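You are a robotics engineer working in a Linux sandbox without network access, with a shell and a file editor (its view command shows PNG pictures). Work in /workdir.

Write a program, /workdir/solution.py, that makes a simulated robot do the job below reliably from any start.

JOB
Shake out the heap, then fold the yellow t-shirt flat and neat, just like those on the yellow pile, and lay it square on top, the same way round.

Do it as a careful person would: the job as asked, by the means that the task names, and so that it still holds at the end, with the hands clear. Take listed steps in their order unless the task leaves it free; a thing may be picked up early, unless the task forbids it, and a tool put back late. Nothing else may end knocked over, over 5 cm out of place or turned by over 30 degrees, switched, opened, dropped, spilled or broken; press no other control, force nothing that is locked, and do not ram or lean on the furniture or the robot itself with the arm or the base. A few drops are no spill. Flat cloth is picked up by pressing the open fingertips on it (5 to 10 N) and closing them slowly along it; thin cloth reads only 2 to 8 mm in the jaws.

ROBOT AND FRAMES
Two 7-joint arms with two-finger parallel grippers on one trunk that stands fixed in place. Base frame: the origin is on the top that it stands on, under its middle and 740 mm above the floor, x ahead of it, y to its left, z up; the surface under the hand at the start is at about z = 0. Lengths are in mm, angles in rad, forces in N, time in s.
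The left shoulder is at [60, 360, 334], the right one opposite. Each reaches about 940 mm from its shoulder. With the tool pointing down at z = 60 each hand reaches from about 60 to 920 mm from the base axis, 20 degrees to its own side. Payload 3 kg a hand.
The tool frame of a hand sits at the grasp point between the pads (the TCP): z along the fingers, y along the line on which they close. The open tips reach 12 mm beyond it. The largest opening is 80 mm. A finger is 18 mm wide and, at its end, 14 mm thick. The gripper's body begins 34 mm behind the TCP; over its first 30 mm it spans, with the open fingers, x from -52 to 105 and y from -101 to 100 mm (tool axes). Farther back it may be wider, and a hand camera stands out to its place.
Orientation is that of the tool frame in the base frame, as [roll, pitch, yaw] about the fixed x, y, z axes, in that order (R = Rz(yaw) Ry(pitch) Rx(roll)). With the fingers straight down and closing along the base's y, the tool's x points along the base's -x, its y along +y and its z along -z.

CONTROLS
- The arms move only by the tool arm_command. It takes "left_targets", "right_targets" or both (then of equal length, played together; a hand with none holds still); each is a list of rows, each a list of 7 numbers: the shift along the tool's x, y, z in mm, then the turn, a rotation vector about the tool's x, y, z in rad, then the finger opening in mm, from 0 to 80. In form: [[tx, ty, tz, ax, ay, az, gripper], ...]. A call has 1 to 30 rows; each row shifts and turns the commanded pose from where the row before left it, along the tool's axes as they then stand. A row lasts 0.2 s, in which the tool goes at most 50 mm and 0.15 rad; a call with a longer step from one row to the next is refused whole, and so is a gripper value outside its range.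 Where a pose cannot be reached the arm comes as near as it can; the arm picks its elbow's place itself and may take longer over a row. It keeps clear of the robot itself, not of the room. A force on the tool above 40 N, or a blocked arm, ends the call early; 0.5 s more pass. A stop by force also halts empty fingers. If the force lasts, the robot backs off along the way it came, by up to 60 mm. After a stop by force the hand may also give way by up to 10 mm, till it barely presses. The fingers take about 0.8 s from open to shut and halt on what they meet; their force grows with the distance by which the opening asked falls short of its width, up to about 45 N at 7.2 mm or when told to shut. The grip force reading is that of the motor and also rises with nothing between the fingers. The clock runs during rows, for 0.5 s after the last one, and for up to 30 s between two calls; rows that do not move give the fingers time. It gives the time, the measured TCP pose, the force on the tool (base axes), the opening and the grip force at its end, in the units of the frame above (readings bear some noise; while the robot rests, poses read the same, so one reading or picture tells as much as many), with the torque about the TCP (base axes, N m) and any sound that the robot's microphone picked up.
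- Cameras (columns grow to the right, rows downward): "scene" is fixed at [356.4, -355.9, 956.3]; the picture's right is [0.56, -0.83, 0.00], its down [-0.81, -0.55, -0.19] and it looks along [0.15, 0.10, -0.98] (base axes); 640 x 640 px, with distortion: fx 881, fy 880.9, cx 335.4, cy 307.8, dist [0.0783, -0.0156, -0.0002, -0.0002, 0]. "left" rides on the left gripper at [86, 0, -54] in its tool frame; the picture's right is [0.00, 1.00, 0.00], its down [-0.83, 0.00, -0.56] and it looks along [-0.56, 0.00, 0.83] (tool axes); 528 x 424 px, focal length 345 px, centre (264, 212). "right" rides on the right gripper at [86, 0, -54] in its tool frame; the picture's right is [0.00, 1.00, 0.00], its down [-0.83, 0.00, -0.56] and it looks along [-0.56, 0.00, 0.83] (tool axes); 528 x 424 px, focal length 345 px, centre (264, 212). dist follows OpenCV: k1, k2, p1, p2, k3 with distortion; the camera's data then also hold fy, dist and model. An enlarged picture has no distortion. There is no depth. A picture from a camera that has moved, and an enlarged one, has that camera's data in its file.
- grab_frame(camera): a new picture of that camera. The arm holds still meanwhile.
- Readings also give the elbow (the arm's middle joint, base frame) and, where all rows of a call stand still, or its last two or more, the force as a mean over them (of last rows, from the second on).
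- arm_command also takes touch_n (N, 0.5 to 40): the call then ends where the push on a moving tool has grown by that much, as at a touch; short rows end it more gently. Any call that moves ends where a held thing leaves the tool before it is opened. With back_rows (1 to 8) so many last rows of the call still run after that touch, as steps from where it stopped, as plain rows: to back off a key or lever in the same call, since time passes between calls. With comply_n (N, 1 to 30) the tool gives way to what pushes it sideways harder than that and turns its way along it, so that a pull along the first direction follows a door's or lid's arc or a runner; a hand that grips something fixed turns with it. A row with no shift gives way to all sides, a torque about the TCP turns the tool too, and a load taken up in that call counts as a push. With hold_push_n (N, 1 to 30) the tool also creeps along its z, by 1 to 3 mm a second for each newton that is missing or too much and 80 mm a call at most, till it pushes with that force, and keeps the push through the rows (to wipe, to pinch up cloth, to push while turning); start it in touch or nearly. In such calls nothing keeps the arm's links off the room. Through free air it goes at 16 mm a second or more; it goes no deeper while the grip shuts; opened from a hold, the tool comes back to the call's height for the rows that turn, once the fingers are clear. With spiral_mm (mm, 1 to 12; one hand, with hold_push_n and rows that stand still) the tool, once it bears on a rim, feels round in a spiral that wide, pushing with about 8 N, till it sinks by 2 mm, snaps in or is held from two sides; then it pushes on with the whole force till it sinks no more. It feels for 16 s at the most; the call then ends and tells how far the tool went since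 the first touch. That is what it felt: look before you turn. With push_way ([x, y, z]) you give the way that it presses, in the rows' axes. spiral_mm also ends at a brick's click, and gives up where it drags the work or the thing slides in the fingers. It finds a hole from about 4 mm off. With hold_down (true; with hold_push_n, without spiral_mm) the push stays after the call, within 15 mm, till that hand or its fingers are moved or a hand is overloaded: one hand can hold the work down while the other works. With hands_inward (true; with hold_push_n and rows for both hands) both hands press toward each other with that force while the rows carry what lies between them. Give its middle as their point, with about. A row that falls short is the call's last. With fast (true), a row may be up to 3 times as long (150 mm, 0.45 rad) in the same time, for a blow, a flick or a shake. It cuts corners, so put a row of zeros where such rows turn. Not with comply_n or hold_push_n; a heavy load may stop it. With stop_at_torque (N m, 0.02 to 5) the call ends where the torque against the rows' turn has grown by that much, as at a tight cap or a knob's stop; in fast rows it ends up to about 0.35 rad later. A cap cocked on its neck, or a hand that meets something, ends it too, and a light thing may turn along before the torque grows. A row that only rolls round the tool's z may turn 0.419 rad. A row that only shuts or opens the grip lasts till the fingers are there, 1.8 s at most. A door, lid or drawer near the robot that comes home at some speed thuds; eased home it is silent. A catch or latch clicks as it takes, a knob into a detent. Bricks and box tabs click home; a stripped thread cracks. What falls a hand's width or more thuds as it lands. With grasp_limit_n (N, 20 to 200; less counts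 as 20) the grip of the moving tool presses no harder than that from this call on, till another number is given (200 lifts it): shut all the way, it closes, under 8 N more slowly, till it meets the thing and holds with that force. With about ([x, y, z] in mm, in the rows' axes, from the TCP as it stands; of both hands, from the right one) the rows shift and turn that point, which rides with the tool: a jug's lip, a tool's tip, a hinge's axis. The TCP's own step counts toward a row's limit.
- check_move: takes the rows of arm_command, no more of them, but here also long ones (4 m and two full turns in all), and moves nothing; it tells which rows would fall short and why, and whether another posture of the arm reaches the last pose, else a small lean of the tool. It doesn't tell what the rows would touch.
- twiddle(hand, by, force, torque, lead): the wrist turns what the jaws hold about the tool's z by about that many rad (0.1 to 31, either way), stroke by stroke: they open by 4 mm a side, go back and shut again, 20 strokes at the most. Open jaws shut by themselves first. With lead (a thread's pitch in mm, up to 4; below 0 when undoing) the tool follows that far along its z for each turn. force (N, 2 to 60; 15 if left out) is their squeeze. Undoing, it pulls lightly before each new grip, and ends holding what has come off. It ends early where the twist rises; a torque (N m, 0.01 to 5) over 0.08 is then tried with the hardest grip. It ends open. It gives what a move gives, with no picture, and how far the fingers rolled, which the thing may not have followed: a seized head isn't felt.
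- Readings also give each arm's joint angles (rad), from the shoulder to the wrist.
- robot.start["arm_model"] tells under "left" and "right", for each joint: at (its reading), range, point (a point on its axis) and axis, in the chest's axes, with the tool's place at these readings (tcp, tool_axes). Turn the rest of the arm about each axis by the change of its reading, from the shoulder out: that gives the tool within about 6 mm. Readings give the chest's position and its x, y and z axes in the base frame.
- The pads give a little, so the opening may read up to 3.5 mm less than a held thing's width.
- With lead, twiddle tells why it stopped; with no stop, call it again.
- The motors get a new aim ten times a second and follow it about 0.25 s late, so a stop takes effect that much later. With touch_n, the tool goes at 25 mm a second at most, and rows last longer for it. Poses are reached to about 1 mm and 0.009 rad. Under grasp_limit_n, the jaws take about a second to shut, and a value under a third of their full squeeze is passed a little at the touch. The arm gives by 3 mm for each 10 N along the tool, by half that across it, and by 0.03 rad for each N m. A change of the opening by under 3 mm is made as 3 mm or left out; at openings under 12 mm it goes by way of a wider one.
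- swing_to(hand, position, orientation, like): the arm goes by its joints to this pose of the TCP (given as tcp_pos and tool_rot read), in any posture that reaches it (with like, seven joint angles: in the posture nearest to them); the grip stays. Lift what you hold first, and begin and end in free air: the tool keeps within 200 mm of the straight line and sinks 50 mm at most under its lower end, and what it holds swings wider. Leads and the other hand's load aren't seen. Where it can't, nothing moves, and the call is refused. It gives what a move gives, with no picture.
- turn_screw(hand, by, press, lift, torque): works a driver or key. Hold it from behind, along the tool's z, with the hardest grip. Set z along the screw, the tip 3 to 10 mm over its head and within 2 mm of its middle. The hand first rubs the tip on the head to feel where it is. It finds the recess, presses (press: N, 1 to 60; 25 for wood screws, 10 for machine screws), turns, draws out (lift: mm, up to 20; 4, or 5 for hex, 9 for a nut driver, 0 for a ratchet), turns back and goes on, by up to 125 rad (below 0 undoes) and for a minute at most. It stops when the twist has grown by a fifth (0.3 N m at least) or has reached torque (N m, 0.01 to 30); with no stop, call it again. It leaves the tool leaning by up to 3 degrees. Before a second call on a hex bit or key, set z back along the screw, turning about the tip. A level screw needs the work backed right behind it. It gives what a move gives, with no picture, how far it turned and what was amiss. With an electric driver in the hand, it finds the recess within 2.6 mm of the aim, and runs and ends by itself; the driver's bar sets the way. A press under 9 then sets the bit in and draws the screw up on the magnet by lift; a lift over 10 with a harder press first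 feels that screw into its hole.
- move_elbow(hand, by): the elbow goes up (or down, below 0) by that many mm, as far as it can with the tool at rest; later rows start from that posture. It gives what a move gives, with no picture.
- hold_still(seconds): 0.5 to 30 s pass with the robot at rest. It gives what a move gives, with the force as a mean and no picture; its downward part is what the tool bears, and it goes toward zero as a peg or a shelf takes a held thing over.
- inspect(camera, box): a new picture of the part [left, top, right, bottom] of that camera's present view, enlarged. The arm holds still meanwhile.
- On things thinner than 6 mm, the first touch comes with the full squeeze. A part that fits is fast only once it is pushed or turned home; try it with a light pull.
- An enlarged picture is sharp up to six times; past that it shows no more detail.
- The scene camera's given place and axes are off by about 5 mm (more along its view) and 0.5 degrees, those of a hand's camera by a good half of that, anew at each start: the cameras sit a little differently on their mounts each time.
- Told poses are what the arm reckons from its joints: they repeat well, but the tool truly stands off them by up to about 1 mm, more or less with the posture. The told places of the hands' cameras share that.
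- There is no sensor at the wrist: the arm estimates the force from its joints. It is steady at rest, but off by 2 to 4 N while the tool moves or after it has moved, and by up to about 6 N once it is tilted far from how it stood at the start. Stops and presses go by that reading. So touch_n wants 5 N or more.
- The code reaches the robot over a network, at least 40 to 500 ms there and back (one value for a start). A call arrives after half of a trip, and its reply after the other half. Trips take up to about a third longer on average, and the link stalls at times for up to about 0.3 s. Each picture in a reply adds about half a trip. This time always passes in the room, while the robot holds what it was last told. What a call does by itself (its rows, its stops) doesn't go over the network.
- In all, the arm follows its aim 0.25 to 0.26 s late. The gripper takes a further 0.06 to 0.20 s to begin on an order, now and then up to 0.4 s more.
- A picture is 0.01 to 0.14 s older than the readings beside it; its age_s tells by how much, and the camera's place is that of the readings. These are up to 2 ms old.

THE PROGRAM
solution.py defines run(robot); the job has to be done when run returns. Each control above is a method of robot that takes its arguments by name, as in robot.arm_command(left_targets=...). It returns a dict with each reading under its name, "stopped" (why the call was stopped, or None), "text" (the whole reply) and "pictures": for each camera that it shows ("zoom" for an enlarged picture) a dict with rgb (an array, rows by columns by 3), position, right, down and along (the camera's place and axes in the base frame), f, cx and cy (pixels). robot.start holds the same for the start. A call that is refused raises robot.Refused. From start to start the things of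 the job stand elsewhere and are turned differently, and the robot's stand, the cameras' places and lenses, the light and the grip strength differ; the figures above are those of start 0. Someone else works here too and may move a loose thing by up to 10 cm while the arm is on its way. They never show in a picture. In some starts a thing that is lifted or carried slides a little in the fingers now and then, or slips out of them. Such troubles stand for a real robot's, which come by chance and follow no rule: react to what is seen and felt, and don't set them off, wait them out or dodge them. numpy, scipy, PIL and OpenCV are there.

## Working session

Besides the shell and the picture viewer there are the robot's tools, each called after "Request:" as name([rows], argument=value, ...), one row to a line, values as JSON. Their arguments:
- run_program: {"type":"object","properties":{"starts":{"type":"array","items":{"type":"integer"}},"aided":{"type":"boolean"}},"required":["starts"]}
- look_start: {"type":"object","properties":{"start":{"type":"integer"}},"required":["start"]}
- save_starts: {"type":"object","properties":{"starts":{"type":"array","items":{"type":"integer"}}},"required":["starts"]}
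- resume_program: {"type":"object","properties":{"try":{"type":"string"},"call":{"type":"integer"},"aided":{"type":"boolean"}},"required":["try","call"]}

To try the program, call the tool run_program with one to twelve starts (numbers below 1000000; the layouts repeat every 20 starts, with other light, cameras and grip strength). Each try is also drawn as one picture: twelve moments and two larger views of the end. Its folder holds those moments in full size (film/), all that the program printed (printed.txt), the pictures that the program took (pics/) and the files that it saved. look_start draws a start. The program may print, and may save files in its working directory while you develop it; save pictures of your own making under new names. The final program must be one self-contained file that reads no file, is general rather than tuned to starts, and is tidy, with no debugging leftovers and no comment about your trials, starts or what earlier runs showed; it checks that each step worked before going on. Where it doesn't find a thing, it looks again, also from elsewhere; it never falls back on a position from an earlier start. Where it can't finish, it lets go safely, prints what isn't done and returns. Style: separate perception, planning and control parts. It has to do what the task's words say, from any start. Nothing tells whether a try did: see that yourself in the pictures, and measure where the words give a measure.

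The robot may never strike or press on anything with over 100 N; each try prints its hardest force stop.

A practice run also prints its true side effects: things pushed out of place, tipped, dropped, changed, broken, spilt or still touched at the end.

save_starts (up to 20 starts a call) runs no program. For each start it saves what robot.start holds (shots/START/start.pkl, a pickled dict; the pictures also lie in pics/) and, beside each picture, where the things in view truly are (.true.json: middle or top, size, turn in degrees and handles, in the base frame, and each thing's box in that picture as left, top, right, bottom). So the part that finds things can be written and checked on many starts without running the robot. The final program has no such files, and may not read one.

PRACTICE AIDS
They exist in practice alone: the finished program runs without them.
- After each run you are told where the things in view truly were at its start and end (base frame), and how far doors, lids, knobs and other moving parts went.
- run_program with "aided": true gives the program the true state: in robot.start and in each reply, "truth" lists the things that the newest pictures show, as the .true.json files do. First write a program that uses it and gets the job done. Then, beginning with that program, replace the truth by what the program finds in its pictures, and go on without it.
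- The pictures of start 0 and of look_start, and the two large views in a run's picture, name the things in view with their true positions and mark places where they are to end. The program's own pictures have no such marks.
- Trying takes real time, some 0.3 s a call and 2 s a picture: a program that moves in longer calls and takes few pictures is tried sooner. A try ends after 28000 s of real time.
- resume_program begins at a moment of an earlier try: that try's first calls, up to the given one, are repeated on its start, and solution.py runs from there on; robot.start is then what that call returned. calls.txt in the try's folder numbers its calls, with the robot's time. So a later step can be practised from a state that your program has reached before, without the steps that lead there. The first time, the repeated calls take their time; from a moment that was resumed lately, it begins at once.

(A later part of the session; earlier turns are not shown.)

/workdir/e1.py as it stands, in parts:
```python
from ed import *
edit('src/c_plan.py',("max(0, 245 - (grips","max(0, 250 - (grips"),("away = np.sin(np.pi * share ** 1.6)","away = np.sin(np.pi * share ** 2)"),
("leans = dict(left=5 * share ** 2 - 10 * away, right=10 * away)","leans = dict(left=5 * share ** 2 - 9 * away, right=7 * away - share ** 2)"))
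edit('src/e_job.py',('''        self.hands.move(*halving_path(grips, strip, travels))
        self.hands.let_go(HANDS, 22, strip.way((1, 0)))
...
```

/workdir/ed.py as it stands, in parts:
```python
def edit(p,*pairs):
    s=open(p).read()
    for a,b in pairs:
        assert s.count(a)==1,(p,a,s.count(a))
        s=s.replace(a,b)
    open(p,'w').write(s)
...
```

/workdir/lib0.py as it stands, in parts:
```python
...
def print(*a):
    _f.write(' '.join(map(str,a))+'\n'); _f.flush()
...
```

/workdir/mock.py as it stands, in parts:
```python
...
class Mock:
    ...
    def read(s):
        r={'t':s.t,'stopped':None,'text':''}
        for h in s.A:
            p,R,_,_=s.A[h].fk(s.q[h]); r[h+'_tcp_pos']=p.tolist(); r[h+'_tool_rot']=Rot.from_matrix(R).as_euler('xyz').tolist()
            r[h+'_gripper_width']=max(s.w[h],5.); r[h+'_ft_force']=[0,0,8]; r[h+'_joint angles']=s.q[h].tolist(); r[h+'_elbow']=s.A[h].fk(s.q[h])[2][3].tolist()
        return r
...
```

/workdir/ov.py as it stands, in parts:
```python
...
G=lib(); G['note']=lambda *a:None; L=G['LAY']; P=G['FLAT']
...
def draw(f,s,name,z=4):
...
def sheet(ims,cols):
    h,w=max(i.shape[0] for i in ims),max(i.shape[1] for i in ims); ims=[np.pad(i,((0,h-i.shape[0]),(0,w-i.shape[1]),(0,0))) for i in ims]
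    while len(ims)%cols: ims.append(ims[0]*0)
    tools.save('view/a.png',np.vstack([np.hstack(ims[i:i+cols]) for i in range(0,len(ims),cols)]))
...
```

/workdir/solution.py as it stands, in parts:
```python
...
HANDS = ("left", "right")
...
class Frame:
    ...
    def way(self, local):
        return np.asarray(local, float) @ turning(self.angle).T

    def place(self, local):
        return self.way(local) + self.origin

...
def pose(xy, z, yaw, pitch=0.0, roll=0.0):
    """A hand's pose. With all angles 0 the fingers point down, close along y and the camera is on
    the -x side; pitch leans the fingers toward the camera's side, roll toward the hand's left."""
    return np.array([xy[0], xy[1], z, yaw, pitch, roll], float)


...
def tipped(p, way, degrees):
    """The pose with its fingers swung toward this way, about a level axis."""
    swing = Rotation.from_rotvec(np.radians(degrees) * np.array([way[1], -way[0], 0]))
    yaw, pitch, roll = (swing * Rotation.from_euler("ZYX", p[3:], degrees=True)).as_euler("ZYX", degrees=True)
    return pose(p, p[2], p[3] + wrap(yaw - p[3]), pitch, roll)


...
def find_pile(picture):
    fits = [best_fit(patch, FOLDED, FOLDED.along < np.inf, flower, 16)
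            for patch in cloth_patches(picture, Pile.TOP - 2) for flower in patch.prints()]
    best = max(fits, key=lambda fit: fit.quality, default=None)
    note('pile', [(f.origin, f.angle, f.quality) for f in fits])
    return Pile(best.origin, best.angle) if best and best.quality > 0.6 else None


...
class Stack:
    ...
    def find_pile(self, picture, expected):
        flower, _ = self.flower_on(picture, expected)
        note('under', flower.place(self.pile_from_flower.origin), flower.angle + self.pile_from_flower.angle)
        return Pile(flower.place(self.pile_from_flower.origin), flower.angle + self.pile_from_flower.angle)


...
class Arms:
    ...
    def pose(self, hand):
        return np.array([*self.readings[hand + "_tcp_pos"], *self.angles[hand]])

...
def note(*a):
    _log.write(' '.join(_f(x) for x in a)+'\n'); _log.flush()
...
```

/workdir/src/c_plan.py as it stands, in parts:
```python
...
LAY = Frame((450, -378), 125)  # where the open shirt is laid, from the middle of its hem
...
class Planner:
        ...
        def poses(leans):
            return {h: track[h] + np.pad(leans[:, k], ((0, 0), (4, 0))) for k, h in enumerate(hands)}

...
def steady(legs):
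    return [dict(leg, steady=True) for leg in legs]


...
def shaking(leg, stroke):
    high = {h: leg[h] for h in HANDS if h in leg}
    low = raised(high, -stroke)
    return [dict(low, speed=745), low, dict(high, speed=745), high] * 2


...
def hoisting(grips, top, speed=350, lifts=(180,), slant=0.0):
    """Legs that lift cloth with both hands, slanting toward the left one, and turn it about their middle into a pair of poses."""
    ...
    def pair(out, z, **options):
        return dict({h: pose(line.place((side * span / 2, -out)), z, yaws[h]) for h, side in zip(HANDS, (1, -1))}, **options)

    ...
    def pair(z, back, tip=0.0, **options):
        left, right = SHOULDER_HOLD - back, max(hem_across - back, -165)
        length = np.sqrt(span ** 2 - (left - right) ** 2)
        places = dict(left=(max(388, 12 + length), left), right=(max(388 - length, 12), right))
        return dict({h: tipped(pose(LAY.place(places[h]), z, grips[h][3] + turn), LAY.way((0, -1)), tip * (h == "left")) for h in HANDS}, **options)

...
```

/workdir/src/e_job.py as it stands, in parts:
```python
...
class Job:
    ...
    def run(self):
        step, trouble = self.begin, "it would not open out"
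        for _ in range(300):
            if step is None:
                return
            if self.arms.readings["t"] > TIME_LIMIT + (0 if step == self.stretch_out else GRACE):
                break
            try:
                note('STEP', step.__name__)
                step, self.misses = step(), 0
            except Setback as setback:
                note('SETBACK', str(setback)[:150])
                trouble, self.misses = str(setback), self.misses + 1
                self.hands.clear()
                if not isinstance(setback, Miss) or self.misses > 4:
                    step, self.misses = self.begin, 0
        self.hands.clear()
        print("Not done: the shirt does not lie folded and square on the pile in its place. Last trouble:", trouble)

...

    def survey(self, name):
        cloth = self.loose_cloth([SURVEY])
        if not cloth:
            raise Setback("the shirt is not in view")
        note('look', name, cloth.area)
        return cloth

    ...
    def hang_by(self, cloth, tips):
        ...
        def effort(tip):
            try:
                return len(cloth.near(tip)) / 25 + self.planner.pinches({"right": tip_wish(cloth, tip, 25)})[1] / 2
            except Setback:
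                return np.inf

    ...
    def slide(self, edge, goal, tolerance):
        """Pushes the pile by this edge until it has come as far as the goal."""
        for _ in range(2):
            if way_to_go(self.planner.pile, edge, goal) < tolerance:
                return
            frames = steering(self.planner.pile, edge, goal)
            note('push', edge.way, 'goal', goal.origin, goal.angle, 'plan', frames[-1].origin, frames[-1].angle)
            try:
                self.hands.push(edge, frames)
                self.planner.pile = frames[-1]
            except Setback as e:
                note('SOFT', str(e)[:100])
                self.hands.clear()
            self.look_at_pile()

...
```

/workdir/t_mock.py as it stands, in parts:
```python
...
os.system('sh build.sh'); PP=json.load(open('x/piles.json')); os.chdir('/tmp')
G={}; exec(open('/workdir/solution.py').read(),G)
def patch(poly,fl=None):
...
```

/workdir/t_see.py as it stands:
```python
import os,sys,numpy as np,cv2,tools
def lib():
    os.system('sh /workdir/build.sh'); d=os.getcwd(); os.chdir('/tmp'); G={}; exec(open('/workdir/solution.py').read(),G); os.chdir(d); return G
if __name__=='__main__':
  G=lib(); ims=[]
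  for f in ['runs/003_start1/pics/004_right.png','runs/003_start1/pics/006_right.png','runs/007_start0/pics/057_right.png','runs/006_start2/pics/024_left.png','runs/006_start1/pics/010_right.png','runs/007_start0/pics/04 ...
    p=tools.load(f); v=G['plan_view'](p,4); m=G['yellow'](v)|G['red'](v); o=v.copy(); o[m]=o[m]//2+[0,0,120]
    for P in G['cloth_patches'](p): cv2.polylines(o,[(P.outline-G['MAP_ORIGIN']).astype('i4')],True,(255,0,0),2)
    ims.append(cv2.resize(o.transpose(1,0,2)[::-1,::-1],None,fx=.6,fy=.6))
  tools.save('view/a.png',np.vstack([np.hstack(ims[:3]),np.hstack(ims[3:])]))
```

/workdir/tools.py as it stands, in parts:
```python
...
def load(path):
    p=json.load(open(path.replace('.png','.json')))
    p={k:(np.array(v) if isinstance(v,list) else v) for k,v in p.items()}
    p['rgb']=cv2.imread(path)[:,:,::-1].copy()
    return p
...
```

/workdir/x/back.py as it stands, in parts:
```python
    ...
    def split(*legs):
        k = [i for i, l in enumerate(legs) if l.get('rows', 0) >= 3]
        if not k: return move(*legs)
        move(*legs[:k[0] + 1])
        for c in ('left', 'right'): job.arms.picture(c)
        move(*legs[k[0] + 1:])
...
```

```bash
cd /workdir && python3 - <<'E'
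from ed import *
edit('src/e_job.py',
 ('''                note('SETBACK', str(setback)[:150])
''','''                note('SETBACK', str(setback)[:150])
                print("Setback at %.0f s: %s" % (self.arms.readings["t"], setback))
'''))
E
cat > mkfinal.py <<'E'
import re,ast
s=''.join(open('/workdir/src/%s.py'%n).read() for n in 'a_base b_see c_plan d_control e_job'.split())
s=re.sub(r'(?m)^ +note\(.*\n','',s).replace('except Setback as e:','except Setback:')
s=re.sub(r"self\.survey\('\w+'\)",'self.survey()',s).replace('def survey(self, name)','def survey(self)')
s=re.sub(r'\n{4,}','\n\n\n',s); ast.parse(s); assert 'note(' not in s
open('/workdir/solution.py','w').write(s); open('/workdir/final.py','w').write(s)
E
python3 t_mock.py 3 8 14 w 2>&1 | grep -vE "SWING|grips"; python3 mkfinal.py; python3 -m pyflakes solution.py; wc solution.py; awk 'length>140' solution.py | cut -c1-170
python3 - <<'E'
import ast,re
s=open('/workdir/solution.py').read(); t=ast.parse(s)
names=set()
for n in ast.walk(t):
    if isinstance(n,(ast.FunctionDef,ast.ClassDef)): names.add(n.name)
    if isinstance(n,ast.Name) and isinstance(n.ctx,ast.Store): names.add(n.id)
    if isinstance(n,ast.Attribute) and isinstance(n.ctx,ast.Store): names.add(n.attr)
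    if isinstance(n,ast.arg): names.add(n.arg)
print([n for n in names if len(re.findall(r'\b%s\b'%n,s))<2])
E
```

```text
===== 3 [216.0, -596.0, 0.2]
  plan 15 strain [0.00 0.57 0.42 0.75 0.00 0.00 1.08] at 10 lean [0.00 0.00]
push 0 goal [320 -596] -9.00 plan [320 -596] -9.00
push 87 goal [353 -422] 4.00 plan [353 -422] 4.00
  plan 20 strain [0.00 0.00 0.00 0.49 0.00 0.00 0.92] at 19 lean [10.68 7.90]
  plan 40 strain [0.00 0.36 0.00 0.50 0.00 0.00 0.90] at 0 lean [0.00 0.00]
push 180 goal [293 -422] -2.00 plan [293 -422] -2.00
push 268 goal [293 -597] -1.90 plan [293 -597] -1.90
push 180 goal [216 -596] 0.20 plan [216 -596] 0.20
  plan 24 strain [0.00 0.00 0.89 0.00] at 11 lean [0.06]
home [-0.00 0.00] 0.00
time 205.30000000000004 19.960335731506348
===== 8 [110.0, -585.0, 3.19]
  plan 15 strain [0.00 0.57 0.42 0.75 0.00 0.00 1.08] at 10 lean [0.00 0.00]
push 0 goal [320 -585] -9.00 plan [320 -585] -9.00
push 87 goal [353 -422] 4.00 plan [353 -422] 4.00
  plan 20 strain [0.00 0.00 0.00 0.49 0.00 0.00 0.92] at 19 lean [10.68 7.90]
  plan 40 strain [0.00 0.36 0.00 0.50 0.00 0.00 0.90] at 0 lean [0.00 0.00]
push 180 goal [293 -422] -2.00 plan [293 -422] -2.00
push 268 goal [293 -581] -0.41 plan [293 -581] -0.41
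push 180 goal [110 -585] 3.19 plan [110 -585] 3.19
  plan 32 strain [0.28 0.00 0.89 0.00] at 8 lean [6.87]
home [0.00 0.00] -0.00
time 209.30000000000004 15.834686040878296
===== 14 [101.0, -553.0, 3.39]
  plan 15 strain [0.00 0.57 0.42 0.75 0.00 0.00 1.08] at 10 lean [0.00 0.00]
push 0 goal [320 -553] -9.00 plan [320 -553] -9.00
  plan 35 strain [1.17 0.00 0.17 0.00] at 23 lean [15.79]
BAD  t=130.1 30 {'r': ([201, -559, 20], 'err 0', 'mar 0.02 j4', 'own 33', 'q3 -2.1')} gap (483, 11, 1, 1) jump 0.34
push 87 goal [353 -422] 4.00 plan [348 -422] 4.00
  plan 20 strain [0.00 0.00 0.00 0.49 0.00 0.00 0.92] at 19 lean [10.68 7.90]
  plan 40 strain [0.00 0.28 0.00 0.50 0.00 0.00 0.90] at 0 lean [0.00 0.00]
push 180 goal [293 -422] -2.00 plan [293 -422] -2.00
push 268 goal [293 -548] -0.30 plan [293 -548] -0.30
push 180 goal [101 -553] 3.39 plan [101 -553] 3.39
  plan 32 strain [0.78 0.00 0.89 0.00] at 8 lean [12.39]
home [0.00 0.00] 0.00
time 205.30000000000004 17.953317403793335
 1213  7471 60192 solution.py
    links = np.concatenate([np.linspace(shoulder - 70 * side, shoulder + 70 * side, 3, axis=1), np.linspace(shoulder, elbow, 4, axis=1)[:, 1:],
            legs += [dict(right=high, speed=400, open=80, exact=True), *steady([dict(right=low, speed=120), dict(right=low, rows=2), dict(right=high)])]
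    return hoisting(grips, pair(150, 450)) + shaking(pair(150, 450), 120) + [pair(295, 320), pair(295, 320, rows=2), pair(100, 127), pair(0, 30)]
        return dict({h: tipped(pose(LAY.place(places[h]), z, grips[h][3] + turn), LAY.way((0, -1)), tip * (h == "left")) for h in HANDS}, **options)
    first, *rest = ((min(share, 1) * (length - 8) + 15 * share ** 0.5, share * (length - 18)) for share in (1.08, 0.92, 0.6, 0.4, 0.2, 0.08, 0))
[]
python3.13: No module named pyflakes
```

```bash
cd /workdir && python3 - <<'E'
from ed import *
edit('src/c_plan.py',
 ('''    links = np.concatenate([np.linspace(shoulder - 70 * side, shoulder + 70 * side, 3, axis=1), np.linspace(shoulder, elbow, 4, axis=1)[:, 1:],
                            np.linspace(elbow, wrist, 6, axis=1)[:, 1:], np.linspace(bulge, bulge + 0.4 * (elbow - wrist), 3, axis=1),
''','''    links = np.concatenate([np.linspace(shoulder - 70 * side, shoulder + 70 * side, 3, axis=1),
                            np.linspace(shoulder, elbow, 4, axis=1)[:, 1:],
                            np.linspace(elbow, wrist, 6, axis=1)[:, 1:],
                            np.linspace(bulge, bulge + 0.4 * (elbow - wrist), 3, axis=1),
'''),
 ('''            legs += [dict(right=high, speed=400, open=80, exact=True), *steady([dict(right=low, speed=120), dict(right=low, rows=2), dict(right=high)])]
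''','''            legs.append(dict(right=high, speed=400, open=80, exact=True))
            legs += steady([dict(right=low, speed=120), dict(right=low, rows=2), dict(right=high)])
'''),
 ('''    return hoisting(grips, pair(150, 450)) + shaking(pair(150, 450), 120) + [pair(295, 320), pair(295, 320, rows=2), pair(100, 127), pair(0, 30)]
''','''    top = pair(150, 450)
    return hoisting(grips, top) + shaking(top, 120) + [pair(295, 320), pair(295, 320, rows=2), pair(100, 127), pair(0, 30)]
'''),
 ('''        return dict({h: tipped(pose(LAY.place(places[h]), z, grips[h][3] + turn), LAY.way((0, -1)), tip * (h == "left")) for h in HANDS}, **options)
''','''        poses = {h: pose(LAY.place(places[h]), z, grips[h][3] + turn) for h in HANDS}
        return dict(poses, left=tipped(poses["left"], LAY.way((0, -1)), tip), **options)
'''),
 ('''    first, *rest = ((min(share, 1) * (length - 8) + 15 * share ** 0.5, share * (length - 18)) for share in (1.08, 0.92, 0.6, 0.4, 0.2, 0.08, 0))
''','''    first, *rest = ((min(share, 1) * (length - 8) + 15 * share ** 0.5, share * (length - 18))
                    for share in (1.08, 0.92, 0.6, 0.4, 0.2, 0.08, 0))
'''))
edit('src/e_job.py',("            except Setback as setback:","            except (Setback, ValueError) as setback:"))
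E
python3 t_mock.py 3 w 2>&1 | grep -vE "SWING|grips"; python3 mkfinal.py; sed -n '/^# -* the job/,$p' solution.py
```

```text
===== 3 [216.0, -596.0, 0.2]
  plan 15 strain [0.00 0.57 0.42 0.75 0.00 0.00 1.08] at 10 lean [0.00 0.00]
push 0 goal [320 -596] -9.00 plan [320 -596] -9.00
push 87 goal [353 -422] 4.00 plan [353 -422] 4.00
  plan 20 strain [0.00 0.00 0.00 0.49 0.00 0.00 0.92] at 19 lean [10.68 7.90]
  plan 40 strain [0.00 0.36 0.00 0.50 0.00 0.00 0.90] at 0 lean [0.00 0.00]
push 180 goal [293 -422] -2.00 plan [293 -422] -2.00
push 268 goal [293 -597] -1.90 plan [293 -597] -1.90
push 180 goal [216 -596] 0.20 plan [216 -596] 0.20
  plan 24 strain [0.00 0.00 0.89 0.00] at 11 lean [0.06]
home [-0.00 0.00] 0.00
time 205.30000000000004 31.091028690338135
# ---------------------------------------------------------------- the job

TIME_LIMIT = 1700.0  # s; after this no new attempt is begun
GRACE = 500.0  # s to end the one in hand


class Job:
    """Each step looks at the shirt, does one thing to it and names the step that comes next."""

    def __init__(self, robot):
        self.arms, self.planner = Arms(robot), Planner()
        self.hands = Handling(self.arms, self.planner)
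        self.misses = self.rejects = 0
        self.lays, self.was_face_down, self.stacked = [], False, None
        self.home = None  # the pile's place, while the pile is away from it
        self.far_ways = cycle([(10, 40), (65,)])

    def run(self):
        step, trouble = self.begin, "it would not open out"
        for _ in range(300):
            if step is None:
                return
            if self.arms.readings["t"] > TIME_LIMIT + (0 if step == self.stretch_out else GRACE):
                break
            try:
                step, self.misses = step(), 0
            except (Setback, ValueError) as setback:
                print("Setback at %.0f s: %s" % (self.arms.readings["t"], setback))
                trouble, self.misses = str(setback), self.misses + 1
                self.hands.clear()
                if not isinstance(setback, Miss) or self.misses > 4:
                    step, self.misses = self.begin, 0
        self.hands.clear()
        print("Not done: the shirt does not lie folded and square on the pile in its place. Last trouble:", trouble)

    def deeper(self):
        """How much farther in from the cloth's edge to pinch, after pinches that caught nothing."""
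        return 5.0 * self.misses

    def look_at_pile(self):
        """Finds the pile anew. While loose cloth hides it, it is taken to stand where it was last seen or pushed."""
        known = self.planner.pile
        for place in ([over(known)] if known else []) + list(PILE_VIEWS):
            picture = self.hands.view_from(place)
            pile = self.stacked.find_pile(picture, known) if self.stacked else find_pile(picture)
            if pile:
                self.planner.pile = pile
                break
        if not self.planner.pile:
            raise Setback("the pile is not in view")
        return self.planner.pile

    def loose_cloth(self, places):
        """The largest piece of yellow cloth beside the pile, from the first of these places that shows one."""
        for place in places:
            picture = self.hands.view_from(place)
            for patch in cloth_patches(picture, 4.0, self.planner.pile.hides(picture, 4.0)):
                return patch
        return None

    def survey(self):
        cloth = self.loose_cloth([SURVEY])
        if not cloth:
            raise Setback("the shirt is not in view")
        return cloth

    def take(self, wishes, opening, level=2.0):
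        grips, _ = self.planner.pinches(wishes, level)
        self.hands.take(grips, opening)
        return grips

    def hang(self, grips):
        self.hands.move(*trailing_path(grips))
        self.hands.let_go(["right"], 40)
        return self.return_pile if self.home else self.stretch_out

    def hang_by(self, cloth, tips):
        """Hangs the cloth up by the one of these tips that is the most pointed and the easiest to reach."""
        def effort(tip):
            try:
                return len(cloth.near(tip)) / 25 + self.planner.pinches({"right": tip_wish(cloth, tip, 25)})[1] / 2
            except Setback:
                return np.inf

        return self.hang(self.take({"right": tip_wish(cloth, min(tips, key=effort), 25 + self.deeper())}, 40))

    def turn_by(self, shirt, hem, hem_across):
        """Takes the shirt by this point of its hem and by the shoulder above, pulls it taut and turns it over."""
        across = np.clip(collar_tip(shirt)[1], -58, -48) + 53 - SHOULDER_HOLD
        shoulder = shirt.place(outermost(shirt, shirt.patch, (1, 0), across - 3, across + 3) - (18 + self.deeper(), 0))
        axis = line_heading(dict(left=shoulder, right=hem))
        grips = self.take(dict(left=(shoulder, axis + 90, axis - 180), right=(hem, axis + 90, axis - 180 * (axis > 100))), 40)
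        self.hands.move(*hoisting(grips, turning_path(grips, hem_across, min(norm(shoulder - hem) - 5, 355))[0]))
        self.hands.move(*turning_path(grips, hem_across, self.arms.tauten(410) - 4))
        self.hands.let_go(HANDS, 30)
        return self.fold_sides

    def slide(self, edge, goal, tolerance):
        """Pushes the pile by this edge until it has come as far as the goal."""
        for _ in range(2):
            if way_to_go(self.planner.pile, edge, goal) < tolerance:
                return
            frames = steering(self.planner.pile, edge, goal)
            try:
                self.hands.push(edge, frames)
                self.planner.pile = frames[-1]
            except Setback:
                self.hands.clear()
            self.look_at_pile()

    def accept(self, flaw, complaint):
        """Turns down work whose flaw is over 1, and grows a little less strict each time."""
        if flaw > 1 + 0.1 * min(self.rejects, 3):
            self.rejects += 1
            raise Setback(complaint)

    def face_down_packet(self):
        cloth = self.survey()
        packet = Packet(cloth, LAY.angle)
        flaws = (*np.abs((packet.length + 6, packet.width + 3) - Pile.SIZE) / 18, packet.sticks_out / 15, (1 - packet.fullness) / 0.13)
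        self.accept(max(flaws) - 0.15 * bool(self.home), "the packet is not neat")
        return packet, cloth

    def begin(self):
        self.hands.clear()
        self.stacked = None
        self.look_at_pile()
        return self.shake_out

    def shake_out(self):
        cloth = self.loose_cloth([SURVEY, *PILE_VIEWS])
        if not cloth:
            return self.lift_off_pile
        return self.hang_by(cloth, cloth.corners())

    def lift_off_pile(self):
        """Feels for the shirt on the pile, spot by spot."""
        pile = self.planner.pile
        spot = pile.place([(20, 0), (-55, -45), (70, 45), (70, -45), (-55, 45)][self.misses])
        return self.hang(self.take({"right": (spot, pile.angle, pile.angle - 90)}, 50, Pile.TOP + 10))

    def stretch_out(self):
        """What hung lowest is a corner of the shirt. Once both ends of the trail are corners, it is spread between them."""
        cloth = self.survey()
        held = cloth.extreme(direction(-55))
        lowest = cloth.farthest_from(held)
        if norm(lowest - held) < 455:
            return self.hang_by(cloth, [lowest])
        grips = self.take({"left": tip_wish(cloth, lowest, 24 + self.deeper()), "right": tip_wish(cloth, held, 20 + self.deeper())}, 40)
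        self.hands.move(*spreading_path(grips))
        self.hands.let_go(HANDS, 40)
        return self.open_out

    def open_out(self):
        """With a hem corner at the right end, the shirt can be taken by that and the shoulder above it."""
        cloth = self.survey()
        left, right = cloth.extreme(direction(115)), cloth.extreme(direction(-65))
        shirt = diagonal_shirt(cloth, right, left, -1)
        if shirt:
            self.lays, self.was_face_down = [], False
            return self.turn_by(shirt, right + (22 + self.deeper()) * cloth.inward(right), 125)
        if diagonal_shirt(cloth, left, right, 1):
            return self.hang_by(cloth, [left])
        return self.hang_by(cloth, [cloth.extreme(direction(degrees)) for degrees in next(self.far_ways)])

    def fold_sides(self):
        """Turns the shirt over until it lies smooth and face down with its near side folded; then folds the far side."""
        cloth = self.survey()
        lay = Lay(cloth, LAY)
        shirt, patience = lay.shirt, 1 + 0.12 * len(self.lays)
        face_down = not shows_front(shirt) and not self.was_face_down
        flaws = ((1 - lay.flatness) / 0.17, norm(lay.sleeve_off) / 46, norm(lay.hem_off) / 14, lay.crooked / 6,
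                 abs(lay.fold(0) - SIDE_FOLD(0)) / 14, abs(lay.fold(400) - SIDE_FOLD(400)) / 13)
        if not face_down or max(flaws) > patience:
            if len(self.lays) > (3 if face_down else 6) or max(self.lays[-2:] + [lay.flatness]) < 0.55 and len(self.lays) > 1:
                return self.hang_by(cloth, [shirt.place(collar_tip(shirt))])
            hem = outermost(shirt, cloth, (-1, 0), -HEM_HOLD - 3, -HEM_HOLD + 3) + (22 + self.deeper(), 0)
            step = self.turn_by(shirt, shirt.place(hem), HEM_HOLD)
            self.lays.append(lay.flatness)
            self.was_face_down = face_down
            return step
        points, pulls, travels = far_fold(lay, 8 + self.deeper())
        grips = self.take({h: (p, shirt.angle + 90, shirt.angle - 180) for h, p in points.items()}, 28)
        self.hands.move(*side_folding_path(grips, shirt.way((0, 1)), pulls, travels))
        self.hands.let_go(HANDS, 24, shirt.way((0, 1)))
        return self.fold_in_half

    def fold_in_half(self):
        cloth = self.survey()
        strip = Packet(cloth, LAY.angle)
        if abs(strip.width - WIDTH) > 30 or strip.length < 405 or strip.sticks_out > 25:
            raise Setback("the sides are not folded straight")
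        opening = 34.0
        grips = self.planner.side_by_side(strip, end_corners(strip, cloth, 11 + self.deeper(), 12), 2.0, 18)
        travels = {h: 2 * (strip.length / 2 - LENGTH - strip.local(p[:2])[0]) - opening - 12 for h, p in grips.items()}
        self.hands.take(grips, opening)
        self.hands.lay_down(halving_path(grips, strip, travels), 22, brush=strip.way((1, 0)))
        return self.fetch_pile

    def fetch_pile(self):
        """With a neat packet ready, slides the pile round the right arm's base to where both hands reach over it."""
        self.face_down_packet()
        pile = self.look_at_pile()
        self.home = self.home or pile
        if self.misses:
            self.slide(LEFT_SIDE, Frame((pile.origin[0], self.home.origin[1]), 0), 40)
        self.slide(FOLD_END, Frame((OUTWARD_X, self.planner.pile.origin[1]), -9), 10)
        if self.planner.pile.origin[0] > HOMEWARD_X:
            self.slide(RIGHT_SIDE, STAGE, 10)
        pile = self.planner.pile
        if np.abs(pile.origin - STAGE.origin).max() > 18 or abs(pile.angle - STAGE.angle) > 7:
            raise Miss("the pile is out of the hands' reach")
        return self.stack

    def stack(self):
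        packet, cloth = self.face_down_packet()
        grips = self.planner.side_by_side(packet, end_corners(packet, cloth, 13 + self.deeper(), 14), 8.0, 22, 6.0)
        self.hands.take(grips, 50, 8.0, 4.3)
        self.hands.lay_down(stacking_path(grips, packet.length, self.planner.pile), 26, brush=np.zeros(2), aside=(45, 0))
        return self.smooth

    def smooth(self):
        self.check_stack()
        with suppress(Setback):
            self.hands.move(*self.planner.pats(self.planner.pile, PATS, Pile.TOP + 10))
        self.check_stack(slack=0)
        return self.return_pile

    def check_stack(self, slack=0.3):
        self.stacked = Stack(self.hands.view_from(over(self.planner.pile)), self.planner.pile)
        self.accept(self.stacked.flaw - slack, "the packet does not lie smooth and square on the pile")

    def return_pile(self):
        self.slide(COLLAR_END, Frame((HOMEWARD_X, self.look_at_pile().origin[1]), -2), 14)
        self.slide(LEFT_SIDE, homeward_bend(self.planner.pile, self.home), 14)
        for edge in (COLLAR_END, RIGHT_SIDE, LEFT_SIDE, FOLD_END):
            self.slide(edge, self.home, 14)
        pile = self.planner.pile
        if norm(pile.origin - self.home.origin) > 35 or abs(pile.angle - self.home.angle) > 18:
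            raise Miss("the pile is not back in its place")
        self.home = None
        return self.check_stack if self.stacked else self.stretch_out


def run(robot):
    Job(robot).run()
```

Request:
run_program(starts=[1000,1001,1002,1003,1005,1009,1012,1013,1015,1016,1018,1019])

```text
start 1000: the program ran to its end; ended at 1445 s after 490 calls; force stops 2, the hardest at 40 N; side effects: none; picture: runs/037_start1000/film.png
truly, at the start (base frame, mm): yellow t-shirt middle [333.0, -354.0, 35.0], its own corners (two of the hem, then the upper outer ends) [[377.0, -362.0, 1.0], [327.0, -382.0, 2.0], [218.0, -364.0, 1.0], [373.0, -297.0, 1.0]], the middle of its top edge [304.0, -354.0, 56.0], 18% lying open; caddy leaflet middle [624.0, 35.0, 133.0], turned -90.0 degrees; folded yellow t-shirt middle [201.0, -590.0, 10.0], turned -99.0 degrees; checked cloth middle [545.0, -604.0, 18.0], its own corners [[558.0, -573.0, 1.0], [454.0, -569.0, 37.0], [487.0, -541.0, 25.0], [600.0, -737.0, 6.0]], 30% lying open
truly, at the end (base frame, mm): yellow t-shirt middle [160.0, -567.0, 54.0], its own corners (two of the hem, then the upper outer ends) [[247.0, -511.0, 44.0], [223.0, -604.0, 43.0], [208.0, -518.0, 65.0], [177.0, -578.0, 47.0]], the middle of its top edge [289.0, -560.0, 43.0], 28% lying open; folded yellow t-shirt middle [191.0, -584.0, 31.0], turned -96.0 degrees; folded yellow t-shirt middle [194.0, -587.0, 10.0], turned -97.0 degrees; caddy leaflet middle [627.0, 38.0, 133.0], turned -89.0 degrees
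Setback at 286 s: the left hand cannot reach its corner
Setback at 395 s: stopped in row 2 (right hand): the force on the tool passed its limit at 40 N (the readings are from after the stop); the commanded pose is now the measured one
Setback at 526 s: the shirt does not lie flat
Setback at 804 s: stopped in row 16 (right hand): the force on the tool passed its limit at 40 N (the readings are from after the stop); the commanded pose is now the measured one

start 1001: the program ran to its end; ended at 709 s after 219 calls; force stops 0; side effects: none; picture: runs/037_start1001/film.png
truly, at the start (base frame, mm): yellow t-shirt middle [307.0, -355.0, 35.0], its own corners (two of the hem, then the upper outer ends) [[263.0, -348.0, 1.0], [313.0, -328.0, 2.0], [423.0, -345.0, 1.0], [268.0, -413.0, 1.0]], the middle of its top edge [337.0, -355.0, 56.0], 18% lying open; caddy leaflet middle [624.0, 35.0, 133.0], turned -90.0 degrees; checked cloth middle [545.0, -604.0, 18.0], its own corners [[558.0, -573.0, 1.0], [454.0, -569.0, 37.0], [487.0, -541.0, 25.0], [600.0, -737.0, 6.0]], 30% lying open; folded yellow t-shirt middle [254.0, -600.0, 10.0], turned -89.0 degrees
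truly, at the end (base frame, mm): yellow t-shirt middle [230.0, -598.0, 55.0], its own corners (two of the hem, then the upper outer ends) [[318.0, -537.0, 43.0], [310.0, -634.0, 43.0], [282.0, -543.0, 63.0], [273.0, -605.0, 49.0]], the middle of its top edge [342.0, -574.0, 43.0], 28% lying open; folded yellow t-shirt middle [243.0, -603.0, 31.0], turned -86.0 degrees; caddy leaflet middle [624.0, 35.0, 133.0], turned -90.0 degrees; checked cloth middle [545.0, -604.0, 18.0], its own corners [[558.0, -573.0, 1.0], [453.0, -569.0, 37.0], [486.0, -541.0, 25.0], [600.0, -737.0, 6.0]], 30% lying open

start 1002: the program ran to its end; ended at 911 s after 285 calls; force stops 0; side effects: none; picture: runs/037_start1002/film.png
truly, at the start (base frame, mm): yellow t-shirt middle [311.0, -352.0, 32.0], its own corners (two of the hem, then the upper outer ends) [[316.0, -431.0, 1.0], [307.0, -359.0, 1.0], [409.0, -302.0, 1.0], [234.0, -407.0, 1.0]], the middle of its top edge [333.0, -268.0, 5.0], 20% lying open; caddy leaflet middle [624.0, 35.0, 133.0], turned -90.0 degrees; checked cloth middle [545.0, -604.0, 18.0], its own corners [[558.0, -573.0, 1.0], [454.0, -569.0, 37.0], [487.0, -541.0, 25.0], [600.0, -737.0, 6.0]], 30% lying open; folded yellow t-shirt middle [252.0, -580.0, 31.0], turned -83.0 degrees; folded yellow t-shirt middle [264.0, -570.0, 10.0], turned -86.0 degrees
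truly, at the end (base frame, mm): yellow t-shirt middle [246.0, -587.0, 54.0], its own corners (two of the hem, then the upper outer ends) [[320.0, -487.0, 51.0], [315.0, -628.0, 48.0], [312.0, -549.0, 52.0], [299.0, -610.0, 53.0]], the middle of its top edge [366.0, -579.0, 43.0], 30% lying open; folded yellow t-shirt middle [254.0, -580.0, 31.0], turned -84.0 degrees; folded yellow t-shirt middle [260.0, -575.0, 10.0], turned -85.0 degrees; caddy leaflet middle [624.0, 35.0, 133.0], turned -90.0 degrees; checked cloth middle [545.0, -604.0, 18.0], its own corners [[558.0, -573.0, 1.0], [454.0, -569.0, 37.0], [486.0, -541.0, 25.0], [600.0, -737.0, 6.0]], 30% lying open
Setback at 350 s: the left hand cannot reach its corner

start 1003: the program ran to its end; ended at 1453 s after 493 calls; force stops 0; side effects: none; picture: runs/037_start1003/film.png
truly, at the start (base frame, mm): yellow t-shirt middle [329.0, -358.0, 32.0], its own corners (two of the hem, then the upper outer ends) [[325.0, -279.0, 1.0], [334.0, -351.0, 1.0], [231.0, -407.0, 1.0], [406.0, -303.0, 1.0]], the middle of its top edge [307.0, -442.0, 5.0], 20% lying open; caddy leaflet middle [624.0, 35.0, 133.0], turned -90.0 degrees; folded yellow t-shirt middle [220.0, -592.0, 31.0], turned -90.0 degrees; folded yellow t-shirt middle [230.0, -589.0, 10.0], turned -92.0 degrees; checked cloth middle [545.0, -605.0, 18.0], its own corners [[558.0, -573.0, 1.0], [453.0, -569.0, 37.0], [486.0, -541.0, 25.0], [600.0, -737.0, 6.0]], 30% lying open
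truly, at the end (base frame, mm): yellow t-shirt middle [211.0, -604.0, 54.0], its own corners (two of the hem, then the upper outer ends) [[305.0, -533.0, 47.0], [274.0, -632.0, 43.0], [282.0, -583.0, 45.0], [247.0, -622.0, 58.0]], the middle of its top edge [337.0, -603.0, 43.0], 29% lying open; caddy leaflet middle [624.0, 35.0, 133.0], turned -90.0 degrees; checked cloth middle [545.0, -605.0, 18.0], its own corners [[558.0, -573.0, 1.0], [453.0, -569.0, 37.0], [486.0, -541.0, 25.0], [600.0, -737.0, 6.0]], 30% lying open
Setback at 339 s: the packet does not lie smooth and square on the pile
Setback at 713 s: the packet does not lie smooth and square on the pile
Setback at 1011 s: the shirt does not lie flat

start 1005: the program ran to its end; ended at 411 s after 117 calls; force stops 0; side effects: none; picture: runs/037_start1005/film.png
truly, at the start (base frame, mm): yellow t-shirt middle [307.0, -355.0, 35.0], its own corners (two of the hem, then the upper outer ends) [[263.0, -348.0, 1.0], [313.0, -328.0, 2.0], [423.0, -345.0, 1.0], [268.0, -413.0, 1.0]], the middle of its top edge [337.0, -355.0, 56.0], 18% lying open; caddy leaflet middle [624.0, 35.0, 133.0], turned -90.0 degrees; folded yellow t-shirt middle [251.0, -597.0, 31.0], turned -90.0 degrees; folded yellow t-shirt middle [261.0, -594.0, 10.0], turned -93.0 degrees; checked cloth middle [545.0, -604.0, 18.0], its own corners [[558.0, -573.0, 1.0], [454.0, -569.0, 37.0], [487.0, -541.0, 25.0], [600.0, -737.0, 6.0]], 30% lying open; teal caddy middle [245.0, 135.0, 13.0], turned -90.0 degrees
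truly, at the end (base frame, mm): yellow t-shirt middle [218.0, -588.0, 55.0], its own corners (two of the hem, then the upper outer ends) [[308.0, -539.0, 44.0], [285.0, -625.0, 52.0], [294.0, -531.0, 59.0], [229.0, -588.0, 50.0]], the middle of its top edge [339.0, -586.0, 43.0], 27% lying open; folded yellow t-shirt middle [246.0, -593.0, 31.0], turned -91.0 degrees; caddy leaflet middle [624.0, 35.0, 133.0], turned -90.0 degrees; checked cloth middle [545.0, -604.0, 18.0], its own corners [[558.0, -573.0, 1.0], [453.0, -569.0, 36.0], [486.0, -541.0, 25.0], [600.0, -737.0, 6.0]], 30% lying open

start 1009: the program ran to its end; ended at 1626 s after 524 calls; force stops 2, the hardest at 40 N; side effects: none; picture: runs/037_start1009/film.png
truly, at the start (base frame, mm): yellow t-shirt middle [329.0, -358.0, 32.0], its own corners (two of the hem, then the upper outer ends) [[325.0, -279.0, 1.0], [334.0, -351.0, 1.0], [231.0, -407.0, 1.0], [406.0, -303.0, 1.0]], the middle of its top edge [307.0, -442.0, 5.0], 20% lying open; caddy leaflet middle [624.0, 35.0, 133.0], turned -90.0 degrees; checked cloth middle [545.0, -604.0, 18.0], its own corners [[558.0, -573.0, 1.0], [454.0, -569.0, 37.0], [487.0, -541.0, 25.0], [600.0, -737.0, 6.0]], 30% lying open; teal caddy middle [245.0, 135.0, 13.0], turned -90.0 degrees
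truly, at the end (base frame, mm): yellow t-shirt middle [215.0, -575.0, 55.0], its own corners (two of the hem, then the upper outer ends) [[319.0, -536.0, 45.0], [295.0, -640.0, 48.0], [278.0, -543.0, 61.0], [257.0, -615.0, 55.0]], the middle of its top edge [330.0, -589.0, 43.0], 28% lying open; caddy leaflet middle [624.0, 35.0, 133.0], turned -90.0 degrees; checked cloth middle [545.0, -604.0, 18.0], its own corners [[558.0, -573.0, 1.0], [454.0, -569.0, 37.0], [486.0, -541.0, 25.0], [600.0, -737.0, 6.0]], 30% lying open
Setback at 230 s: the left hand cannot reach its corner
Setback at 832 s: the packet is not neat
Setback at 1370 s: the left hand caught too little cloth

start 1012: the program ran to its end; ended at 1304 s after 446 calls; force stops 2, the hardest at 40 N; side effects: none; picture: runs/037_start1012/film.png
truly, at the start (base frame, mm): yellow t-shirt middle [333.0, -354.0, 35.0], its own corners (two of the hem, then the upper outer ends) [[377.0, -362.0, 1.0], [327.0, -382.0, 2.0], [218.0, -364.0, 1.0], [373.0, -297.0, 1.0]], the middle of its top edge [304.0, -354.0, 56.0], 18% lying open; caddy leaflet middle [624.0, 35.0, 133.0], turned -90.0 degrees; checked cloth middle [545.0, -604.0, 18.0], its own corners [[558.0, -573.0, 1.0], [454.0, -569.0, 37.0], [487.0, -541.0, 25.0], [600.0, -737.0, 6.0]], 30% lying open
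truly, at the end (base frame, mm): yellow t-shirt middle [167.0, -587.0, 53.0], its own corners (two of the hem, then the upper outer ends) [[248.0, -511.0, 52.0], [266.0, -588.0, 47.0], [227.0, -529.0, 60.0], [203.0, -611.0, 51.0]], the middle of its top edge [272.0, -550.0, 47.0], 28% lying open; folded yellow t-shirt middle [178.0, -584.0, 31.0], turned -74.0 degrees; folded yellow t-shirt middle [182.0, -580.0, 10.0], turned -75.0 degrees; caddy leaflet middle [624.0, 35.0, 133.0], turned -90.0 degrees
Setback at 475 s: the packet does not lie smooth and square on the pile
Setback at 870 s: the packet is not neat

start 1013: the program ran to its end; ended at 369 s after 123 calls; force stops 0; side effects: none; picture: runs/037_start1013/film.png
truly, at the start (base frame, mm): yellow t-shirt middle [333.0, -354.0, 35.0], its own corners (two of the hem, then the upper outer ends) [[377.0, -362.0, 1.0], [327.0, -382.0, 2.0], [218.0, -364.0, 1.0], [373.0, -297.0, 1.0]], the middle of its top edge [303.0, -354.0, 56.0], 18% lying open; caddy leaflet middle [624.0, 35.0, 133.0], turned -90.0 degrees; checked cloth middle [545.0, -604.0, 18.0], its own corners [[558.0, -573.0, 1.0], [454.0, -569.0, 37.0], [487.0, -541.0, 25.0], [600.0, -737.0, 6.0]], 30% lying open; folded yellow t-shirt middle [181.0, -582.0, 31.0], turned -84.0 degrees; folded yellow t-shirt middle [192.0, -573.0, 10.0], turned -86.0 degrees
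truly, at the end (base frame, mm): yellow t-shirt middle [165.0, -578.0, 55.0], its own corners (two of the hem, then the upper outer ends) [[263.0, -535.0, 45.0], [230.0, -624.0, 51.0], [202.0, -523.0, 64.0], [198.0, -586.0, 54.0]], the middle of its top edge [279.0, -558.0, 43.0], 27% lying open; folded yellow t-shirt middle [182.0, -577.0, 31.0], turned -84.0 degrees; caddy leaflet middle [624.0, 35.0, 133.0], turned -90.0 degrees

start 1015: the program ran to its end; ended at 1425 s after 452 calls; force stops 2, the hardest at 40 N; side effects: none; picture: runs/037_start1015/film.png
truly, at the start (base frame, mm): yellow t-shirt middle [311.0, -352.0, 32.0], its own corners (two of the hem, then the upper outer ends) [[316.0, -431.0, 1.0], [307.0, -359.0, 1.0], [409.0, -302.0, 1.0], [234.0, -407.0, 1.0]], the middle of its top edge [333.0, -268.0, 5.0], 20% lying open; caddy leaflet middle [624.0, 35.0, 133.0], turned -90.0 degrees; checked cloth middle [545.0, -604.0, 18.0], its own corners [[558.0, -573.0, 1.0], [454.0, -569.0, 37.0], [487.0, -541.0, 25.0], [600.0, -737.0, 6.0]], 30% lying open; folded yellow t-shirt middle [157.0, -598.0, 31.0], turned -94.0 degrees; folded yellow t-shirt middle [167.0, -599.0, 10.0], turned -97.0 degrees
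truly, at the end (base frame, mm): yellow t-shirt middle [136.0, -589.0, 54.0], its own corners (two of the hem, then the upper outer ends) [[241.0, -550.0, 47.0], [213.0, -624.0, 43.0], [207.0, -543.0, 64.0], [143.0, -618.0, 51.0]], the middle of its top edge [250.0, -598.0, 43.0], 28% lying open; folded yellow t-shirt middle [158.0, -595.0, 31.0], turned -94.0 degrees; folded yellow t-shirt middle [161.0, -598.0, 10.0], turned -94.0 degrees; caddy leaflet middle [624.0, 35.0, 133.0], turned -90.0 degrees
Setback at 810 s: the shirt's edge is not where it should be
Setback at 982 s: the shirt does not lie flat

start 1016: the program ran to its end; ended at 522 s after 170 calls; force stops 0; side effects: none; picture: runs/037_start1016/film.png
truly, at the start (base frame, mm): yellow t-shirt middle [333.0, -354.0, 35.0], its own corners (two of the hem, then the upper outer ends) [[377.0, -362.0, 1.0], [327.0, -382.0, 2.0], [218.0, -364.0, 1.0], [373.0, -297.0, 1.0]], the middle of its top edge [304.0, -354.0, 56.0], 18% lying open; caddy leaflet middle [624.0, 35.0, 133.0], turned -90.0 degrees; checked cloth middle [545.0, -604.0, 18.0], its own corners [[558.0, -573.0, 1.0], [454.0, -569.0, 37.0], [487.0, -541.0, 25.0], [600.0, -737.0, 6.0]], 30% lying open
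truly, at the end (base frame, mm): yellow t-shirt middle [94.0, -583.0, 54.0], its own corners (two of the hem, then the upper outer ends) [[175.0, -512.0, 43.0], [173.0, -599.0, 47.0], [143.0, -527.0, 63.0], [98.0, -582.0, 50.0]], the middle of its top edge [205.0, -561.0, 43.0], 28% lying open; folded yellow t-shirt middle [115.0, -581.0, 31.0], turned -82.0 degrees; folded yellow t-shirt middle [119.0, -575.0, 10.0], turned -83.0 degrees; caddy leaflet middle [624.0, 35.0, 133.0], turned -90.0 degrees

start 1018: the program ran to its end; ended at 1341 s after 450 calls; force stops 6, the hardest at 40 N; side effects: none; picture: runs/037_start1018/film.png
truly, at the start (base frame, mm): yellow t-shirt middle [329.0, -358.0, 32.0], its own corners (two of the hem, then the upper outer ends) [[325.0, -279.0, 1.0], [334.0, -351.0, 1.0], [231.0, -407.0, 1.0], [406.0, -303.0, 1.0]], the middle of its top edge [307.0, -442.0, 5.0], 20% lying open; caddy leaflet middle [624.0, 35.0, 133.0], turned -90.0 degrees; checked cloth middle [545.0, -604.0, 18.0], its own corners [[558.0, -573.0, 1.0], [454.0, -569.0, 37.0], [487.0, -541.0, 25.0], [600.0, -737.0, 6.0]], 30% lying open
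truly, at the end (base frame, mm): yellow t-shirt middle [100.0, -587.0, 54.0], its own corners (two of the hem, then the upper outer ends) [[172.0, -515.0, 43.0], [180.0, -642.0, 44.0], [162.0, -539.0, 60.0], [131.0, -583.0, 51.0]], the middle of its top edge [212.0, -586.0, 43.0], 29% lying open; folded yellow t-shirt middle [114.0, -588.0, 31.0], turned -94.0 degrees; folded yellow t-shirt middle [118.0, -593.0, 10.0], turned -96.0 degrees; caddy leaflet middle [624.0, 35.0, 133.0], turned -90.0 degrees
Setback at 424 s: the shirt does not lie flat
Setback at 536 s: the shirt does not lie flat
Setback at 880 s: the packet does not lie smooth and square on the pile
Setback at 998 s: stopped in row 2 (right hand): the force on the tool passed its limit at 40 N (the readings are from after the stop); the commanded pose is now the measured one
Setback at 1020 s: stopped in row 2 (right hand): the force on the tool passed its limit at 40 N (the readings are from after the stop); the commanded pose is now the measured one

start 1019: the program ran to its end; ended at 1898 s after 549 calls; force stops 0; side effects: none; picture: runs/037_start1019/film.png
truly, at the start (base frame, mm): yellow t-shirt middle [333.0, -354.0, 35.0], its own corners (two of the hem, then the upper outer ends) [[377.0, -362.0, 1.0], [327.0, -382.0, 2.0], [218.0, -364.0, 1.0], [373.0, -297.0, 1.0]], the middle of its top edge [304.0, -354.0, 56.0], 18% lying open; caddy leaflet middle [624.0, 35.0, 133.0], turned -90.0 degrees; checked cloth middle [545.0, -604.0, 18.0], its own corners [[558.0, -573.0, 1.0], [454.0, -569.0, 37.0], [487.0, -541.0, 25.0], [600.0, -737.0, 6.0]], 30% lying open
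truly, at the end (base frame, mm): yellow t-shirt middle [110.0, -580.0, 55.0], its own corners (two of the hem, then the upper outer ends) [[196.0, -518.0, 51.0], [160.0, -628.0, 46.0], [183.0, -544.0, 58.0], [131.0, -602.0, 46.0]], the middle of its top edge [237.0, -574.0, 44.0], 30% lying open; caddy leaflet middle [624.0, 35.0, 133.0], turned -90.0 degrees
Setback at 618 s: the left hand cannot reach its corner
Setback at 1406 s: the left hand cannot reach its corner
```

```bash
cd /workdir && cp solution.py final_037.py && cat > fin2.py <<'E'
"""unaided runs: replay the stack measures on the last pictures"""
import sys,glob,numpy as np,cv2,tools,fin,json
from ov import G,sheet
run=sys.argv[1]; ims=[]
for d in sorted(glob.glob(f'runs/{run}_start*')):
    pics=sorted(glob.glob(d+'/pics/*_right.png'),key=lambda f:int(f.split('/')[-1].split('_')[0])); G['note']=lambda *a:None
    # the last survey comes just before the stacking; the picture before it shows the bare pile
    sv=[i for i,f in enumerate(pics) if tools.load(f)['position'][2]>500 and tools.load(f)['position'][1]>-300][-1]
    pile=G['find_pile'](tools.load(pics[sv-1])); S=G['Stack'](tools.load(pics[sv+2]),pile)
    for f in pics[sv+3:-1]: pile=S.find_pile(tools.load(f),G['Pile'](np.array(tools.load(f)['position'][:2])-(40,0),0))
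    print('==',d[-4:],'pile end',np.round(pile.origin),round(pile.angle,1)); G['note']=lambda *a:print(*[G['_f'](x) for x in a])
    G['Stack'](tools.load(pics[-1]),pile); ims.append(fin.draw(pics[-1],(*pile.origin,pile.angle),d[-4:]))
sheet(ims,4)
E
python3 fin2.py 037; cp final_037.py solution.py
```

```text
== 1000 pile end [ 188. -579.] -5.8
packet [179 -565] -5.36 size 236 192 out 4.62 full 0.96
stacked -4.74 12.17 21 19.49 [0.46 0.61 0.73 0.93 0.31 0.36]
== 1001 pile end [ 244. -602.] 4.9
packet [242 -595] 5.36 size 225 189 out 5.80 full 0.94
stacked 2.42 14.08 12.45 10.73 [0.08 0.70 0.32 0.51 0.39 0.45]
== 1002 pile end [ 256. -577.] 8.4
packet [261 -578] 0.62 size 234 197 out 11.39 full 0.93
stacked 13.55 -9.38 5.51 14.20 [0.50 0.47 0.02 0.68 0.76 0.48]
== 1003 pile end [ 225. -601.] 5.4
packet [228 -603] -1.89 size 239 193 out 5.07 full 0.95
stacked 7.96 -20 2.13 15.50 [0.21 1.02 0.19 0.74 0.34 0.65]
== 1005 pile end [ 238. -592.] -0.4
packet [229 -585] -1.36 size 234 185 out 9.54 full 0.95
stacked -9.77 4.70 12.13 14.61 [0.72 0.23 0.31 0.70 0.64 0.53]
== 1009 pile end [ 224. -571.] -6.0
packet [229 -573] -10.73 size 228 186 out 6.46 full 0.94
stacked 10.83 -0.00 1.94 7.17 [0.36 0.00 0.20 0.34 0.43 0.55]
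== 1012 pile end [ 174. -588.] 18.0
packet [174 -588] 14.68 size 224 195 out 4.38 full 0.93
stacked -5.45 2.71 5.78 9.68 [0.50 0.14 0.01 0.46 0.29 0.60]
== 1013 pile end [ 179. -580.] 6.2
packet [176 -578] 2.45 size 227 189 out 5.37 full 0.93
stacked -1.25 12.70 3.65 4.87 [0.28 0.63 0.12 0.23 0.36 0.47]
== 1015 pile end [ 154. -596.] -3.5
packet [149 -594] -6.04 size 227 186 out 5.78 full 0.94
stacked -5.40 7.46 10.08 7.61 [0.49 0.37 0.20 0.36 0.39 0.67]
== 1016 pile end [ 112. -583.] 8.1
packet [107 -580] 5.49 size 231 187 out 5.20 full 0.94
stacked -0.53 -7.04 17.45 10.15 [0.24 0.35 0.57 0.48 0.35 0.73]
== 1018 pile end [ 113. -591.] -3.0
packet [109 -589] -2.49 size 224 194 out 10.12 full 0.93
stacked 3.44 -3.81 17.56 14.62 [0.03 0.19 0.58 0.70 0.67 0.56]
== 1019 pile end [ 128. -587.] -3.9
packet [128 -581] -0.58 size 240 189 out 4.81 full 0.95
stacked 11.69 3.20 17.28 9.43 [0.40 0.16 0.56 0.45 0.32 0.55]
```

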